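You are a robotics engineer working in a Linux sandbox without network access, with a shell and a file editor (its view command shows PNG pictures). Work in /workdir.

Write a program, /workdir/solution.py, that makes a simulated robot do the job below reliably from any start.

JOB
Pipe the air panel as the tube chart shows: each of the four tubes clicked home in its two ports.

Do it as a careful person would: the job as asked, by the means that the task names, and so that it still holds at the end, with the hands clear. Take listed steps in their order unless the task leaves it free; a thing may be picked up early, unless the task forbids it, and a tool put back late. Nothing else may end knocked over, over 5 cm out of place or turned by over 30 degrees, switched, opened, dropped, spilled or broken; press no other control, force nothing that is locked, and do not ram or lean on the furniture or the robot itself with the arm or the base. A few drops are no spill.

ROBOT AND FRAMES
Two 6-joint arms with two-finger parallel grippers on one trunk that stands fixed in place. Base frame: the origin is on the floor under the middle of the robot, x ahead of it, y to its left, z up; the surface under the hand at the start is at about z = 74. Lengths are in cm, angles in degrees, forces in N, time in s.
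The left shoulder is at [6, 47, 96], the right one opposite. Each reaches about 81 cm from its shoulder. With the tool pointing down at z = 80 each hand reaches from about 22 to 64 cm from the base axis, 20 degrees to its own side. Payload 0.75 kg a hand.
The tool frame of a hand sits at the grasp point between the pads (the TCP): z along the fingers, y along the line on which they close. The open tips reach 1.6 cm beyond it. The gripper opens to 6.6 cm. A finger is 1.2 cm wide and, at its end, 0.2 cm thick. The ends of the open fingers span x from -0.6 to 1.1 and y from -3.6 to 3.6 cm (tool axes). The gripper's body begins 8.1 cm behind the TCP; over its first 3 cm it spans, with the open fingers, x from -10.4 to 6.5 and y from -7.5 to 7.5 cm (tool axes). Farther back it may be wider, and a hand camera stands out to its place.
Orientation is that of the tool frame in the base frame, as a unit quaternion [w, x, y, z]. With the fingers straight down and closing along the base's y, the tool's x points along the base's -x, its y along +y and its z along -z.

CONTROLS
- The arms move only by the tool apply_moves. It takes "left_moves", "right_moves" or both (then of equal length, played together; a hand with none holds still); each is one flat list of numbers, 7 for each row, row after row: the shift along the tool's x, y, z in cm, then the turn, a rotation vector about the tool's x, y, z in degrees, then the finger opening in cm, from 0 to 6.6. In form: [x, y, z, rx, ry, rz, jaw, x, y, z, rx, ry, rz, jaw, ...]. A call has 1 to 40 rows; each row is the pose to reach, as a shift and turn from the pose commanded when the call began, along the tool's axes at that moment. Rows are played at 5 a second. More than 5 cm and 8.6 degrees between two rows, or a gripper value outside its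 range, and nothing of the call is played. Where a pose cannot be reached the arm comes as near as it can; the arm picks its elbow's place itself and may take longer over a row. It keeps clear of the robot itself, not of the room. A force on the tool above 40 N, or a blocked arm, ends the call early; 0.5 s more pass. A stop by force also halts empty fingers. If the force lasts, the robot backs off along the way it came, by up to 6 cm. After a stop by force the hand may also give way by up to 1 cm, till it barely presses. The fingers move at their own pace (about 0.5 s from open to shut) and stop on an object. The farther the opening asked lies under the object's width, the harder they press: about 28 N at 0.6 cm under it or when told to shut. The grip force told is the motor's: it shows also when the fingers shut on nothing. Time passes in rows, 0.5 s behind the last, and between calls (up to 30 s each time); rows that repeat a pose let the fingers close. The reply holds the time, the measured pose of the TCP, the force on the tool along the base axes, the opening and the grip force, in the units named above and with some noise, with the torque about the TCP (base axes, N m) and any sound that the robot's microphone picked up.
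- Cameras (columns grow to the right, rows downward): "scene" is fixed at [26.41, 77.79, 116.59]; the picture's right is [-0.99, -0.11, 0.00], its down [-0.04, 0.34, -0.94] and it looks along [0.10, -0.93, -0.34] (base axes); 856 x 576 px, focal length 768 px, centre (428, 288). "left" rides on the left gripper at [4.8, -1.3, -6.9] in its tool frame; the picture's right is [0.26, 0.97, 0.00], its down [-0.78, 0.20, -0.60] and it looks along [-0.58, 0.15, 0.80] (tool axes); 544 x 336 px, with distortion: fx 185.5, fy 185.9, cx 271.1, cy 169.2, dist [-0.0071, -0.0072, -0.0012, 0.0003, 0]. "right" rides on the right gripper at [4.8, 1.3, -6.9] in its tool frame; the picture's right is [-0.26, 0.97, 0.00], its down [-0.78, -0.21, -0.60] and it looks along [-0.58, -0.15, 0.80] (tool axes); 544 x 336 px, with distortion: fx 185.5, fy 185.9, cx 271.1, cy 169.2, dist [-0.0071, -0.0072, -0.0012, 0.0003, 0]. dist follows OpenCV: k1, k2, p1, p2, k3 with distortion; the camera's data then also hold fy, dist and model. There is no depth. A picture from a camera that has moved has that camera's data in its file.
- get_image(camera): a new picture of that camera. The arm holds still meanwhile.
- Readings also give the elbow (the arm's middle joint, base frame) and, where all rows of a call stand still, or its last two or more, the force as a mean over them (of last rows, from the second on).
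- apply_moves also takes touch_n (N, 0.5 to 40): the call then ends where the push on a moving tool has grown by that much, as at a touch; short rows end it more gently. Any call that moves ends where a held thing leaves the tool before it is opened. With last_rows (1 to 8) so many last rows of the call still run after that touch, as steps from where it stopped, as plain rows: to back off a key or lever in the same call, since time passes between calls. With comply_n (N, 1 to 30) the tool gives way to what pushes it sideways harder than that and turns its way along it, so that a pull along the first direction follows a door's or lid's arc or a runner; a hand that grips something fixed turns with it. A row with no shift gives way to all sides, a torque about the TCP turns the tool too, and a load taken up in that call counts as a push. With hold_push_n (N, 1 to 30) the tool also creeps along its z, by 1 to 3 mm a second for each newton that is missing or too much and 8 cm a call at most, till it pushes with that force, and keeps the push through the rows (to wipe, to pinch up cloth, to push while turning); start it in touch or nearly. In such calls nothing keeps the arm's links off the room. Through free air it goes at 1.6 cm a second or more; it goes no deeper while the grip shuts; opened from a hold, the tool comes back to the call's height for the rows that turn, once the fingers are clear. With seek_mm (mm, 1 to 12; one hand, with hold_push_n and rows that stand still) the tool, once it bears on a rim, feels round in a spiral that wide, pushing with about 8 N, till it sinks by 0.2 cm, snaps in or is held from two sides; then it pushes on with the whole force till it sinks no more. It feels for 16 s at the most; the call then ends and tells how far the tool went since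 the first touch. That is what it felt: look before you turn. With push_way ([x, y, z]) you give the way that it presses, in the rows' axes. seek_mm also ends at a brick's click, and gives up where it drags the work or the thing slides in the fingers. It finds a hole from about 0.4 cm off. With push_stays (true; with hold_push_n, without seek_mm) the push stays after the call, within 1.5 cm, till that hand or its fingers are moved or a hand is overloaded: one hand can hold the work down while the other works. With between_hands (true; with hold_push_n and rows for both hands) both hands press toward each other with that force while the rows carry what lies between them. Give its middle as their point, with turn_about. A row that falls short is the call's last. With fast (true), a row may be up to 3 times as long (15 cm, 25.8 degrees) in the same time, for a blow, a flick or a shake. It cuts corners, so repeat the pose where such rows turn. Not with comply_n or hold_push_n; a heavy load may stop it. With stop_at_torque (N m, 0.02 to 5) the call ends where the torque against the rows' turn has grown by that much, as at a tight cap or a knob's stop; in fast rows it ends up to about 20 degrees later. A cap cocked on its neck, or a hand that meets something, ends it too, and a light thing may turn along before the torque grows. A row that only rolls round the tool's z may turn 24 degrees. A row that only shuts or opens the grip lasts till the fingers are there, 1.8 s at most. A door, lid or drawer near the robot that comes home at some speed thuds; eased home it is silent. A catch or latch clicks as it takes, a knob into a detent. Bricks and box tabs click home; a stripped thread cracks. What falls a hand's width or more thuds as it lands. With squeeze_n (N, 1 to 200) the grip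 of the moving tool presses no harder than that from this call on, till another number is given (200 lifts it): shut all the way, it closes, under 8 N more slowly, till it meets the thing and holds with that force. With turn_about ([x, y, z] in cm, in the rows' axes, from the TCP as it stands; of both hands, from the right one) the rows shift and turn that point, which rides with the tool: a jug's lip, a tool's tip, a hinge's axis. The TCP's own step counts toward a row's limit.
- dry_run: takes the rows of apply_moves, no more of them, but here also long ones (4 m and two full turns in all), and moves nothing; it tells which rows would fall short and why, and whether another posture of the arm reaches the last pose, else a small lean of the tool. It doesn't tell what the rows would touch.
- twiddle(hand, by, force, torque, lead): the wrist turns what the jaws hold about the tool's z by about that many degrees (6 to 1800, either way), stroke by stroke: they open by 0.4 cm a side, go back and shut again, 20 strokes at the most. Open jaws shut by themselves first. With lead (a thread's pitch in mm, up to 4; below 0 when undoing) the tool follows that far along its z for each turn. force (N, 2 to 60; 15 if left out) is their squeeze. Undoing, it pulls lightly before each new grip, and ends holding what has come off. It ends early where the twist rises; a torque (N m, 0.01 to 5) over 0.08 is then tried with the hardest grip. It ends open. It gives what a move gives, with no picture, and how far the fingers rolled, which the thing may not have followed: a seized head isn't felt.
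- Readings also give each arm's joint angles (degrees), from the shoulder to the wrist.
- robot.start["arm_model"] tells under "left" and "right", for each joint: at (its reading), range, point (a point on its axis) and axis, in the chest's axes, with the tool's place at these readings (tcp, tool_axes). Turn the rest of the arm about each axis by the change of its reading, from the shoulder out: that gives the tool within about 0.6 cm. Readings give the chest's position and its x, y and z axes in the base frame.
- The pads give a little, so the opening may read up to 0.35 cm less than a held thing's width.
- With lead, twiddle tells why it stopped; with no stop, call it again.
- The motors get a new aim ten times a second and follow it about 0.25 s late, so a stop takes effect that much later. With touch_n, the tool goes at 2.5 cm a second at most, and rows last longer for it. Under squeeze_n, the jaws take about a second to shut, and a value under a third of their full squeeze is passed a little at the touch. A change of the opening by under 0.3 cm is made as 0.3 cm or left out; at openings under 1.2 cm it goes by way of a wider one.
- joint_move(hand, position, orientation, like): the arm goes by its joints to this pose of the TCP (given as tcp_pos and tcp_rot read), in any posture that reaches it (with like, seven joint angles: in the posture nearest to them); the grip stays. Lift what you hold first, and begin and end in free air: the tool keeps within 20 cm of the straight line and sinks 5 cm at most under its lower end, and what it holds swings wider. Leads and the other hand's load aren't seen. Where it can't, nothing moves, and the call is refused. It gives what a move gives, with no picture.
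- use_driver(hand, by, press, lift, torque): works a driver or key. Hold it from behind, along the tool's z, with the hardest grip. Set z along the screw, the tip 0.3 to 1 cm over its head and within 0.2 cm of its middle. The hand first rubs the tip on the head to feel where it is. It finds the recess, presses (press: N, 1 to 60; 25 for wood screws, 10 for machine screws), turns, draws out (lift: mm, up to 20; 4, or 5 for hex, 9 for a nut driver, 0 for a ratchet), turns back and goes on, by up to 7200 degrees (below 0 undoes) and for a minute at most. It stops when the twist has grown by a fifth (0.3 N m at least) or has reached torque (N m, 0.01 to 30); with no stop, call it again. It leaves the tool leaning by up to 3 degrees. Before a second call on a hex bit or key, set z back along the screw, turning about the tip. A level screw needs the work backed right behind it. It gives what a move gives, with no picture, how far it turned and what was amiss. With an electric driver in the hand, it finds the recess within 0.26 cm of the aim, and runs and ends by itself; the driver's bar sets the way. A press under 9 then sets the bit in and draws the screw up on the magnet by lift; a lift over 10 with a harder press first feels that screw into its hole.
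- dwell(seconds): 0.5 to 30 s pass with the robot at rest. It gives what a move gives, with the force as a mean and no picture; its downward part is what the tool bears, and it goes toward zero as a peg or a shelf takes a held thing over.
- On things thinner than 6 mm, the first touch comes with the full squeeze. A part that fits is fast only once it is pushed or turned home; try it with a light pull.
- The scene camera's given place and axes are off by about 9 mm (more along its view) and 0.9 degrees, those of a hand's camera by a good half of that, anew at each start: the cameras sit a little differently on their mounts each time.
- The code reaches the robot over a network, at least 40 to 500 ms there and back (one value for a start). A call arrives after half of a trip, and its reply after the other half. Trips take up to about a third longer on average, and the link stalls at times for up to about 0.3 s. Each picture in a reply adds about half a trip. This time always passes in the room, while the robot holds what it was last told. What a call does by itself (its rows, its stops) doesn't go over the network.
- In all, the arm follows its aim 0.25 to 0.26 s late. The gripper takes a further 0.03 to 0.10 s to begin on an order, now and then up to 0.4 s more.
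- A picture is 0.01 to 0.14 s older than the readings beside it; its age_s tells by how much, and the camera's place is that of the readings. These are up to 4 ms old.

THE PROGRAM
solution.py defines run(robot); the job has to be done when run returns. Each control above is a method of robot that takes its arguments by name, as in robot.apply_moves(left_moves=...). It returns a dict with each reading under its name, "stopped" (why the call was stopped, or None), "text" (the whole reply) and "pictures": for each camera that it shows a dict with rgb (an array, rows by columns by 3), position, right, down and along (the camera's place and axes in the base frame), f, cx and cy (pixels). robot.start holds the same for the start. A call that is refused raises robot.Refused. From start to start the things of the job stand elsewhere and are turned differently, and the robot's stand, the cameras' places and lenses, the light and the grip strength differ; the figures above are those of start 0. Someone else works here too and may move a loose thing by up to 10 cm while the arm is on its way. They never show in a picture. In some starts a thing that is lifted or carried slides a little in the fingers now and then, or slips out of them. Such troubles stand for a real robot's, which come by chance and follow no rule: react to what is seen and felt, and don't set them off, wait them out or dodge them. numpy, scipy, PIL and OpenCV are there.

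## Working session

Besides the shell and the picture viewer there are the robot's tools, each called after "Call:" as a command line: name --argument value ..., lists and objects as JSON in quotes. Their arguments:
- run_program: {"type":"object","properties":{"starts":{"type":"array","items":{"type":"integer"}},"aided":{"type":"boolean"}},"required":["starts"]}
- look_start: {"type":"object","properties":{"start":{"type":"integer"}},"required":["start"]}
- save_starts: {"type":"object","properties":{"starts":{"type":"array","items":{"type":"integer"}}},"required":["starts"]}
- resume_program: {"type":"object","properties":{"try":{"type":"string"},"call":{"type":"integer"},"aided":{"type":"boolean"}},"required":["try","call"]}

Start 0 reads:
t: 0.0
left_tcp_pos: [31.8, 15.56, 104.05]
left_tcp_rot: [-0.008, 0.001, 1.0, 0.008]
left_ft_force: [-1.1, 0.4, -0.3]
left_moment: [0.0, -0.02, 0.02]
left_opening: 6.59
left_grasp_force: 0.1
left_joint angles: [50.6, 10.1, 0.0, 80.8, 0.1, 90.4, 50.4]
left_elbow: [13.11, 38.4, 124.49]
right_tcp_pos: [30.65, -17.62, 105.81]
right_tcp_rot: [-0.007, -0.002, 1.0, -0.008]
right_ft_force: [0.5, 0.4, 0.4]
right_moment: [0.04, -0.03, 0.0]
right_opening: 6.59
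right_grasp_force: 0.1
right_joint angles: [50.0, 5.5, 0.0, 83.6, 0.0, 92.2, 49.8]
right_elbow: [11.71, -40.3, 125.29]
chest position: [-0.0, -0.02, 96.0]
chest axes: [[1.0, 0.0, 0.0], [0.0, 1.0, 0.0], [0.0, 0.0, 1.0]]
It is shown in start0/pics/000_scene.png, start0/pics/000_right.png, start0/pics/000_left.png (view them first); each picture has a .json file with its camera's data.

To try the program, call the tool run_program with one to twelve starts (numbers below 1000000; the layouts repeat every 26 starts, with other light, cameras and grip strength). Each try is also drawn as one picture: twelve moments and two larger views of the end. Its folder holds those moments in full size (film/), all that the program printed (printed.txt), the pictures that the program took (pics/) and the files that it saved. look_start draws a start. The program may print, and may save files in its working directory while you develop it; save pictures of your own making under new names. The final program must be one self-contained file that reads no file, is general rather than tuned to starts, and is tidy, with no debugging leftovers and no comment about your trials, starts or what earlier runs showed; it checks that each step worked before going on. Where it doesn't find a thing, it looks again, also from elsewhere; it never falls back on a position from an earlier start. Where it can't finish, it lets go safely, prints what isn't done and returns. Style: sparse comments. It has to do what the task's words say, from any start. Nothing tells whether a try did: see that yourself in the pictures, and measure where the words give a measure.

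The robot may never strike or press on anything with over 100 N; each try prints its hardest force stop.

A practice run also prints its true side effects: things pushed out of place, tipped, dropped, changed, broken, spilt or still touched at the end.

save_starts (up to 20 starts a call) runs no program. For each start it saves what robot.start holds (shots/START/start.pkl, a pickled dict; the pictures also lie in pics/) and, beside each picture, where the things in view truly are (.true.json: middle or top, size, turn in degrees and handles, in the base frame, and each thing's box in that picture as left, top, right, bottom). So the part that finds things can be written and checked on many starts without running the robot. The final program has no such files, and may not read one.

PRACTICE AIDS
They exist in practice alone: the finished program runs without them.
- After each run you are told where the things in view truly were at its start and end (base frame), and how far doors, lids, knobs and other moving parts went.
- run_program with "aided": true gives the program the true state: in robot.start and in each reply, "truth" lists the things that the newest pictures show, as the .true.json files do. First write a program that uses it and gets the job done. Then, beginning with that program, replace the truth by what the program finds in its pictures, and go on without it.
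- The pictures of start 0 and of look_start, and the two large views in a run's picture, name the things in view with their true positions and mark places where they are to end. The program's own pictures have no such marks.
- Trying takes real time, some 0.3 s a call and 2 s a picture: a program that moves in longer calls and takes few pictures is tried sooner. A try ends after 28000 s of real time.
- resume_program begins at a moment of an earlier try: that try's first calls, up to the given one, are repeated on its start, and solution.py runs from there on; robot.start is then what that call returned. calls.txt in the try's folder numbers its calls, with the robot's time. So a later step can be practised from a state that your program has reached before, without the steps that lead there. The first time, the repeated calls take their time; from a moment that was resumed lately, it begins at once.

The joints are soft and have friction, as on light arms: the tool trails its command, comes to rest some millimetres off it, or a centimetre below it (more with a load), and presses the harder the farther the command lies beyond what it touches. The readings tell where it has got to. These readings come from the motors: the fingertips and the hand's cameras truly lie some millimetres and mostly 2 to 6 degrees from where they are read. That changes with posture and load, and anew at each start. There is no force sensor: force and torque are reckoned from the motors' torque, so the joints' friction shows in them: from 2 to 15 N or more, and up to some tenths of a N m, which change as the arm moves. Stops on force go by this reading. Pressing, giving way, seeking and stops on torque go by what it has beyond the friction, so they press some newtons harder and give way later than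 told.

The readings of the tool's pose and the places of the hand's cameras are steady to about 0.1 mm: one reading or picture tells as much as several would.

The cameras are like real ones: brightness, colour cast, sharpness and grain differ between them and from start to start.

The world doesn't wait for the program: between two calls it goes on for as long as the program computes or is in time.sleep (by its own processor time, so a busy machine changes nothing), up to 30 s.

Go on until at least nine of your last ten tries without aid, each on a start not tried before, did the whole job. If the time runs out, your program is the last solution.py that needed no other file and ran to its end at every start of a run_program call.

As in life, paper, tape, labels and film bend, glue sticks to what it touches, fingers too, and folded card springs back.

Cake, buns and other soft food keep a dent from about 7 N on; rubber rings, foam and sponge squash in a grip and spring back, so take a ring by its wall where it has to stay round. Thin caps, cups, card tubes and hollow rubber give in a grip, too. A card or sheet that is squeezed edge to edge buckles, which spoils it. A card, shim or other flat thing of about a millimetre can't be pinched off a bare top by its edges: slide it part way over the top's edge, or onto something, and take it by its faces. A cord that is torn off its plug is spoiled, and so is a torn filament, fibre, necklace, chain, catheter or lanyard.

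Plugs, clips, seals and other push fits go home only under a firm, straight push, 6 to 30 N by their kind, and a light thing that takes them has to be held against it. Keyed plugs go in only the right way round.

```bash
cd /workdir; ls -laR . | head -50; cat start0/pics/*.json; nproc; free -g; python3 -c "import cv2, numpy, scipy; print(cv2.__version__, numpy.__version__, scipy.__version__)"; pip list 2>/dev/null
```

```text
.:
total 16
drwxr-xr-x  4 agent agent 4096 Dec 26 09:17 .
drwxr-xr-x 22 root  root  4096 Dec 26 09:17 ..
drwxr-xr-x  2 agent agent 4096 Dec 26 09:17 pics
drwxr-xr-x  3 agent agent 4096 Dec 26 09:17 start0

./pics:
total 8
drwxr-xr-x 2 agent agent 4096 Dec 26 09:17 .
drwxr-xr-x 4 agent agent 4096 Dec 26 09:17 ..

./start0:
total 12
drwxr-xr-x 3 agent agent 4096 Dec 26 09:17 .
drwxr-xr-x 4 agent agent 4096 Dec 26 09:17 ..
drwxr-xr-x 2 agent agent 4096 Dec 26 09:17 pics

./start0/pics:
total 1144
drwxr-xr-x 2 agent agent   4096 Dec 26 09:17 .
drwxr-xr-x 3 agent agent   4096 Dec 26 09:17 ..
-rw-r--r-- 1 agent agent    275 Jan  1  1970 000_left.json
-rw-r--r-- 1 agent agent 272548 Jan  1  1970 000_left.png
-rw-r--r-- 1 agent agent    278 Jan  1  1970 000_right.json
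-rw-r--r-- 1 agent agent 262563 Jan  1  1970 000_right.png
-rw-r--r-- 1 agent agent    195 Jan  1  1970 000_scene.json
-rw-r--r-- 1 agent agent 609782 Jan  1  1970 000_scene.png
{"position": [27.03, 14.25, 111.05], "right": [-0.2539, 0.967, 0.0206], "down": [0.7856, 0.1937, 0.5876], "along": [0.5642, 0.1654, -0.8089], "f": 185.5, "cx": 271.1, "cy": 169.2, "fy": 185.9, "dist": [-0.0071, -0.0072, -0.0012, 0.0003, 0], "model": "radial", "age_s": 0.035}{"position": [26.04, -16.12, 112.81], "right": [0.2522, 0.9675, -0.0181], "down": [0.7847, -0.1935, 0.5889], "along": [0.5662, -0.1628, -0.8081], "f": 185.5, "cx": 271.1, "cy": 169.2, "fy": 185.9, "dist": [-0.0071, -0.0072, -0.0012, 0.0003, 0], "model": "radial", "age_s": 0.02}{"position": [26.41, 77.79, 116.59], "right": [-0.9938, -0.1111, 0.0], "down": [-0.038, 0.3397, -0.9398], "along": [0.1044, -0.934, -0.3418], "f": 768.0, "cx": 428.0, "cy": 288.0, "age_s": 0.046}2
               total        used        free      shared  buff/cache   available
Mem:               3           0           3           0           0           3
Swap:              0           0           0
4.12.0 2.3.5 1.16.1
```

View /workdir/start0/pics/000_scene.png

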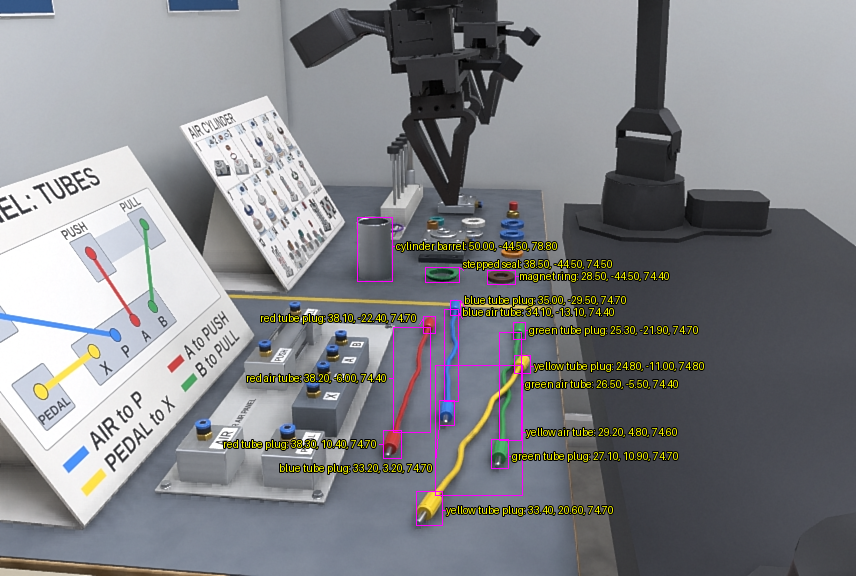

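View /workdir/start0/pics/000_right.png

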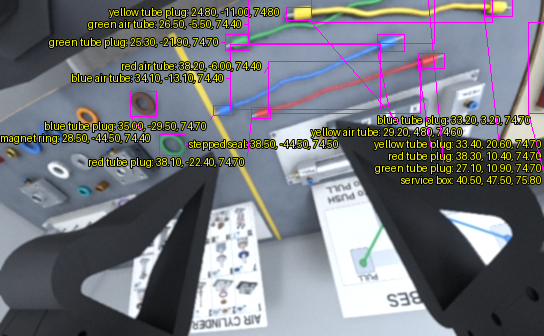

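View /workdir/start0/pics/000_left.png

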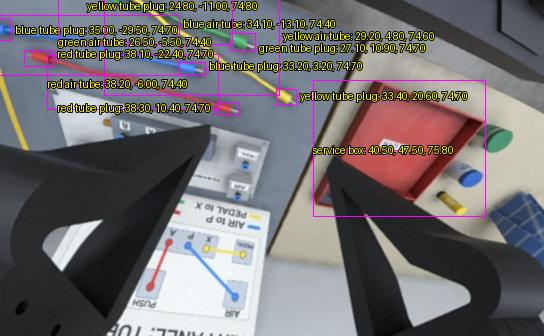

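Call:
save_starts --starts '[0,1,2,3,4,5,6,7,8,9,10,11,12]'

```text
shots/0: start.pkl, pics/000_scene.true.json, pics/000_right.true.json, pics/000_left.true.json
shots/1: start.pkl, pics/000_scene.true.json, pics/000_right.true.json, pics/000_left.true.json
shots/2: start.pkl, pics/000_scene.true.json, pics/000_right.true.json, pics/000_left.true.json
shots/3: start.pkl, pics/000_scene.true.json, pics/000_right.true.json, pics/000_left.true.json
shots/4: start.pkl, pics/000_scene.true.json, pics/000_right.true.json, pics/000_left.true.json
shots/5: start.pkl, pics/000_scene.true.json, pics/000_right.true.json, pics/000_left.true.json
shots/6: start.pkl, pics/000_scene.true.json, pics/000_right.true.json, pics/000_left.true.json
shots/7: start.pkl, pics/000_scene.true.json, pics/000_right.true.json, pics/000_left.true.json
shots/8: start.pkl, pics/000_scene.true.json, pics/000_right.true.json, pics/000_left.true.json
shots/9: start.pkl, pics/000_scene.true.json, pics/000_right.true.json, pics/000_left.true.json
shots/10: start.pkl, pics/000_scene.true.json, pics/000_right.true.json, pics/000_left.true.json
shots/11: start.pkl, pics/000_scene.true.json, pics/000_right.true.json, pics/000_left.true.json
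shots/12: start.pkl, pics/000_scene.true.json, pics/000_right.true.json, pics/000_left.true.json
```

```bash
cd /workdir; ls -R shots/0; cat shots/0/pics/000_scene.true.json; python3 -c "
import pickle
s=pickle.load(open('shots/0/start.pkl','rb'))
for k,v in s.items():
    if k=='pictures':
        for c,p in v.items(): print(c,{a:(b if a!='rgb' else b.shape) for a,b in p.items()})
    else: print(k,':',v)
"
```

```text
shots/0:
pics
start.pkl

shots/0/pics:
000_left.json
000_left.png
000_left.true.json
000_right.json
000_right.png
000_right.true.json
000_scene.json
000_scene.png
000_scene.true.json
{"time_s": 0.0, "things": [{"name": "blue air tube", "centre": [34.1, -13.1, 74.4], "corners": [[33.3, 1.4, 74.7], [34.9, -27.7, 74.7], [34.9, -27.7, 74.7], [33.3, 1.4, 74.7]], "top_z": 74.8, "box": [444, 309, 458, 401]}, {"name": "blue tube plug", "centre": [33.2, 3.2, 74.7], "size": [1.5, 1.5, 4.0], "yaw": 11.0, "tilt": 90, "foot_top_z": [74.0, 75.5], "box": [439, 400, 454, 425]}, {"name": "blue tube plug", "centre": [35.0, -29.5, 74.7], "size": [1.5, 1.5, 4.0], "yaw": 11.0, "tilt": 90, "foot_top_z": [74.0, 75.5], "box": [450, 300, 460, 315]}, {"name": "yellow air tube", "centre": [29.2, 4.8, 74.6], "corners": [[25.2, -9.3, 74.9], [25.2, -9.3, 74.9], [32.9, 18.9, 74.7], [32.9, 18.9, 74.7]], "top_z": 75.0, "box": [435, 365, 522, 495]}, {"name": "yellow tube plug", "centre": [33.4, 20.6, 74.7], "size": [1.5, 1.5, 4.0], "yaw": -7.0, "tilt": 90, "foot_top_z": [74.0, 75.5], "box": [416, 491, 442, 525]}, {"name": "yellow tube plug", "centre": [24.8, -11.0, 74.8], "size": [1.5, 1.5, 4.0], "yaw": 78.0, "tilt": 85, "foot_top_z": [73.9, 75.7], "box": [514, 355, 530, 373]}, {"name": "red air tube", "centre": [38.2, -6.0, 74.4], "corners": [[38.3, 8.6, 74.7], [38.1, -20.6, 74.7], [38.1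, -20.6, 74.7], [38.3, 8.6, 74.7]], "top_z": 74.8, "box": [393, 327, 430, 432]}, {"name": "red tube plug", "centre": [38.3, 10.4, 74.7], "size": [1.5, 1.5, 4.0], "yaw": 5.0, "tilt": 90, "foot_top_z": [74.0, 75.5], "box": [383, 430, 401, 458]}, {"name": "red tube plug", "centre": [38.1, -22.4, 74.7], "size": [1.5, 1.5, 4.0], "yaw": 3.0, "tilt": 90, "foot_top_z": [74.0, 75.5], "box": [423, 316, 435, 333]}, {"name": "green air tube", "centre": [26.5, -5.5, 74.4], "corners": [[25.4, -20.1, 74.7], [25.4, -20.1, 74.7], [27.0, 9.1, 74.7], [27.0, 9.1, 74.7]], "top_z": 74.8, "box": [499, 332, 521, 440]}, {"name": "green tube plug", "centre": [27.1, 10.9, 74.7], "size": [1.5, 1.5, 4.0], "yaw": 57.0, "tilt": 90, "foot_top_z": [74.0, 75.5], "box": [491, 439, 508, 468]}, {"name": "green tube plug", "centre": [25.3, -21.9, 74.7], "size": [1.5, 1.5, 4.0], "yaw": 6.0, "tilt": 90, "foot_top_z": [74.0, 75.5], "box": [513, 322, 525, 339]}, {"name": "magnet ring", "centre": [28.5, -44.5, 74.4], "size": [4.7, 4.7, 0.8], "yaw": -90.0, "tilt": 0, "foot_top_z": [74.0, 74.8], "box": [487, 270, 515, 284]}, {"name": "stepped seal", "centre": [38.5, -44.5, 74.5], "size": [5.7, 5.7, 0.9], "yaw": -90.0, "tilt": 0, "foot_top_z": [74.0, 74.9], "box": [425, 267, 459, 282]}, {"name": "cylinder barrel", "centre": [50.0, -44.5, 78.8], "size": [5.7, 5.7, 9.6], "yaw": -90.0, "tilt": 0, "foot_top_z": [74.0, 83.6], "box": [357, 217, 392, 281]}, {"name": "service box", "centre": [40.5, 47.5, 75.8], "size": [24.4, 29.2, 3.6], "yaw": -90.0, "tilt": 0, "foot_top_z": [74.0, 77.6]}]}stopped : None
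text : t: 0.0
left_tcp_pos: [31.8, 15.56, 104.05]
left_tcp_rot: [-0.008, 0.001, 1.0, 0.008]
left_ft_force: [-1.1, 0.4, -0.3]
left_moment: [0.0, -0.02, 0.02]
left_opening: 6.59
left_grasp_force: 0.1
left_joint angles: [50.6, 10.1, 0.0, 80.8, 0.1, 90.4, 50.4]
left_elbow: [13.11, 38.4, 124.49]
right_tcp_pos: [30.65, -17.62, 105.81]
right_tcp_rot: [-0.007, -0.002, 1.0, -0.008]
right_ft_force: [0.5, 0.4, 0.4]
right_moment: [0.04, -0.03, 0.0]
right_opening: 6.59
right_grasp_force: 0.1
right_joint angles: [50.0, 5.5, 0.0, 83.6, 0.0, 92.2, 49.8]
right_elbow: [11.71, -40.3, 125.29]
chest position: [-0.0, -0.02, 96.0]
chest axes: [[1.0, 0.0, 0.0], [0.0, 1.0, 0.0], [0.0, 0.0, 1.0]]
t : 0.0
left_tcp_pos : [31.8, 15.56, 104.05]
left_tcp_rot : [-0.008, 0.001, 1.0, 0.008]
left_ft_force : [-1.1, 0.4, -0.3]
left_moment : [0.0, -0.02, 0.02]
left_opening : 6.59
left_grasp_force : 0.1
left_joint angles : [50.6, 10.1, 0.0, 80.8, 0.1, 90.4, 50.4]
left_elbow : [13.11, 38.4, 124.49]
right_tcp_pos : [30.65, -17.62, 105.81]
right_tcp_rot : [-0.007, -0.002, 1.0, -0.008]
right_ft_force : [0.5, 0.4, 0.4]
right_moment : [0.04, -0.03, 0.0]
right_opening : 6.59
right_grasp_force : 0.1
right_joint angles : [50.0, 5.5, 0.0, 83.6, 0.0, 92.2, 49.8]
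right_elbow : [11.71, -40.3, 125.29]
chest position : [-0.0, -0.02, 96.0]
chest axes : [[1.0, 0.0, 0.0], [0.0, 1.0, 0.0], [0.0, 0.0, 1.0]]
scene {'position': array([ 26.41,  77.79, 116.59]), 'right': array([-0.9938, -0.1111,  0.    ]), 'down': array([-0.038 ,  0.3397, -0.9398]), 'along': array([ 0.1044, -0.934 , -0.3418]), 'f': 768.0, 'cx': 428.0, 'cy': 288.0, 'age_s': 0.046, 'rgb': (576, 856, 3)}
right {'position': array([ 26.04, -16.12, 112.81]), 'right': array([ 0.2522,  0.9675, -0.0181]), 'down': array([ 0.7847, -0.1935,  0.5889]), 'along': array([ 0.5662, -0.1628, -0.8081]), 'f': 185.5, 'cx': 271.1, 'cy': 169.2, 'fy': 185.9, 'dist': array([-0.0071, -0.0072, -0.0012,  0.0003,  0.    ]), 'model': 'radial', 'age_s': 0.02, 'rgb': (336, 544, 3)}
left {'position': array([ 27.03,  14.25, 111.05]), 'right': array([-0.2539,  0.967 ,  0.0206]), 'down': array([0.7856, 0.1937, 0.5876]), 'along': array([ 0.5642,  0.1654, -0.8089]), 'f': 185.5, 'cx': 271.1, 'cy': 169.2, 'fy': 185.9, 'dist': array([-0.0071, -0.0072, -0.0012,  0.0003,  0.    ]), 'model': 'radial', 'age_s': 0.035, 'rgb': (336, 544, 3)}
arm_model : {'left': {'at': [50.63, 10.1, 0.0, 80.82, 0.11, 90.37, 50.43], 'range': [[-175.0, 175.0], [-104.0, 70.0], [0.0, 0.0], [2.0, 178.0], [-175.0, 175.0], [-105.0, 126.0], [-175.0, 175.0]], 'point': [[6.0, 47.0, -4.8], [6.0, 47.0, 0.0], [6.0, 47.0, 0.0], [13.06, 38.4, 28.49], [25.74, 22.94, 28.17], [32.09, 15.21, 28.01], [31.92, 15.38, 17.54]], 'axis': [[0.0, 0.0, -1.0], [0.773, 0.6344, 0.0], [0.0, 0.0, 0.0], [0.773, 0.6344, 0.0], [-0.6343, 0.7729, 0.0161], [0.773, 0.6344, -0.0019], [0.0158, -0.0163, 0.9997]], 'slides': [False, False, False, False, False, False, False], 'tcp': [31.78, 15.54, 8.04], 'tool_axes': [[-0.9999, 0.0024, 0.015], [0.0027, 0.9999, 0.0162], [-0.015, 0.0163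, -0.9998]]}, 'right': {'at': [49.99, 5.47, 0.0, 83.59, 0.02, 92.16, 49.75], 'range': [[-175.0, 175.0], [-104.0, 70.0], [0.0, 0.0], [2.0, 178.0], [-175.0, 175.0], [-105.0, 126.0], [-175.0, 175.0]], 'point': [[6.0, -47.0, -4.81], [6.0, -47.0, 0.0], [6.0, -47.0, 0.0], [11.65, -40.27, 29.3], [24.51, -24.95, 29.62], [30.93, -17.29, 29.79], [30.79, -17.46, 19.31]], 'axis': [[0.0, 0.0, 1.0], [-0.766, 0.6429, 0.0], [0.0, 0.0, 0.0], [-0.766, 0.6429, 0.0], [0.6428, 0.7659, 0.0163], [-0.766, 0.6429, 0.0003], [-0.014, -0.0161, -0.9998]], 'slides': [False, False, False, False, False, False, False], 'tcp': [30.66, -17.61, 9.82], 'tool_axes': [[-0.9999, -0.0033, 0.0132], [-0.0035, 0.9999, -0.0161], [-0.0132, -0.0161, -0.9998]]}}
```

Call:
save_starts --starts '[13,14,15,16,17,18,19,20,21,22,23,24,25]'

```text
shots/13: start.pkl, pics/000_scene.true.json, pics/000_right.true.json, pics/000_left.true.json
shots/14: start.pkl, pics/000_scene.true.json, pics/000_right.true.json, pics/000_left.true.json
shots/15: start.pkl, pics/000_scene.true.json, pics/000_right.true.json, pics/000_left.true.json
shots/16: start.pkl, pics/000_scene.true.json, pics/000_right.true.json, pics/000_left.true.json
shots/17: start.pkl, pics/000_scene.true.json, pics/000_right.true.json, pics/000_left.true.json
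shots/18: start.pkl, pics/000_scene.true.json, pics/000_right.true.json, pics/000_left.true.json
shots/19: start.pkl, pics/000_scene.true.json, pics/000_right.true.json, pics/000_left.true.json
shots/20: start.pkl, pics/000_scene.true.json, pics/000_right.true.json, pics/000_left.true.json
shots/21: start.pkl, pics/000_scene.true.json, pics/000_right.true.json, pics/000_left.true.json
shots/22: start.pkl, pics/000_scene.true.json, pics/000_right.true.json, pics/000_left.true.json
shots/23: start.pkl, pics/000_scene.true.json, pics/000_right.true.json, pics/000_left.true.json
shots/24: start.pkl, pics/000_scene.true.json, pics/000_right.true.json, pics/000_left.true.json
shots/25: start.pkl, pics/000_scene.true.json, pics/000_right.true.json, pics/000_left.true.json
```

```bash
cd /workdir; mkdir -p v; cat > mont.py <<'E'
import pickle, numpy as np, cv2, sys
def load(i): return pickle.load(open(f'shots/{i}/start.pkl','rb'))
if __name__=='__main__':
    for n,g in enumerate([range(0,6),range(6,12),range(12,18),range(18,24),range(24,26)]):
        ims=[]
        for i in g:
            im=load(i)['pictures']['scene']['rgb'][100:576,0:640,::-1].copy()
            cv2.putText(im,str(i),(580,30),0,1,(0,255,255),2)
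            ims.append(im)
        while len(ims)<6: ims.append(ims[0]*0)
        cv2.imwrite(f'v/m{n}.png',np.vstack([np.hstack(ims[:3]),np.hstack(ims[3:])]))
    im=load(0)['pictures']['scene']['rgb'][250:560,130:560,::-1]
    cv2.imwrite('v/z.png',cv2.resize(im,None,fx=3.5,fy=3.5,interpolation=cv2.INTER_CUBIC))
E
python3 mont.py
```

```text
(no output)
```

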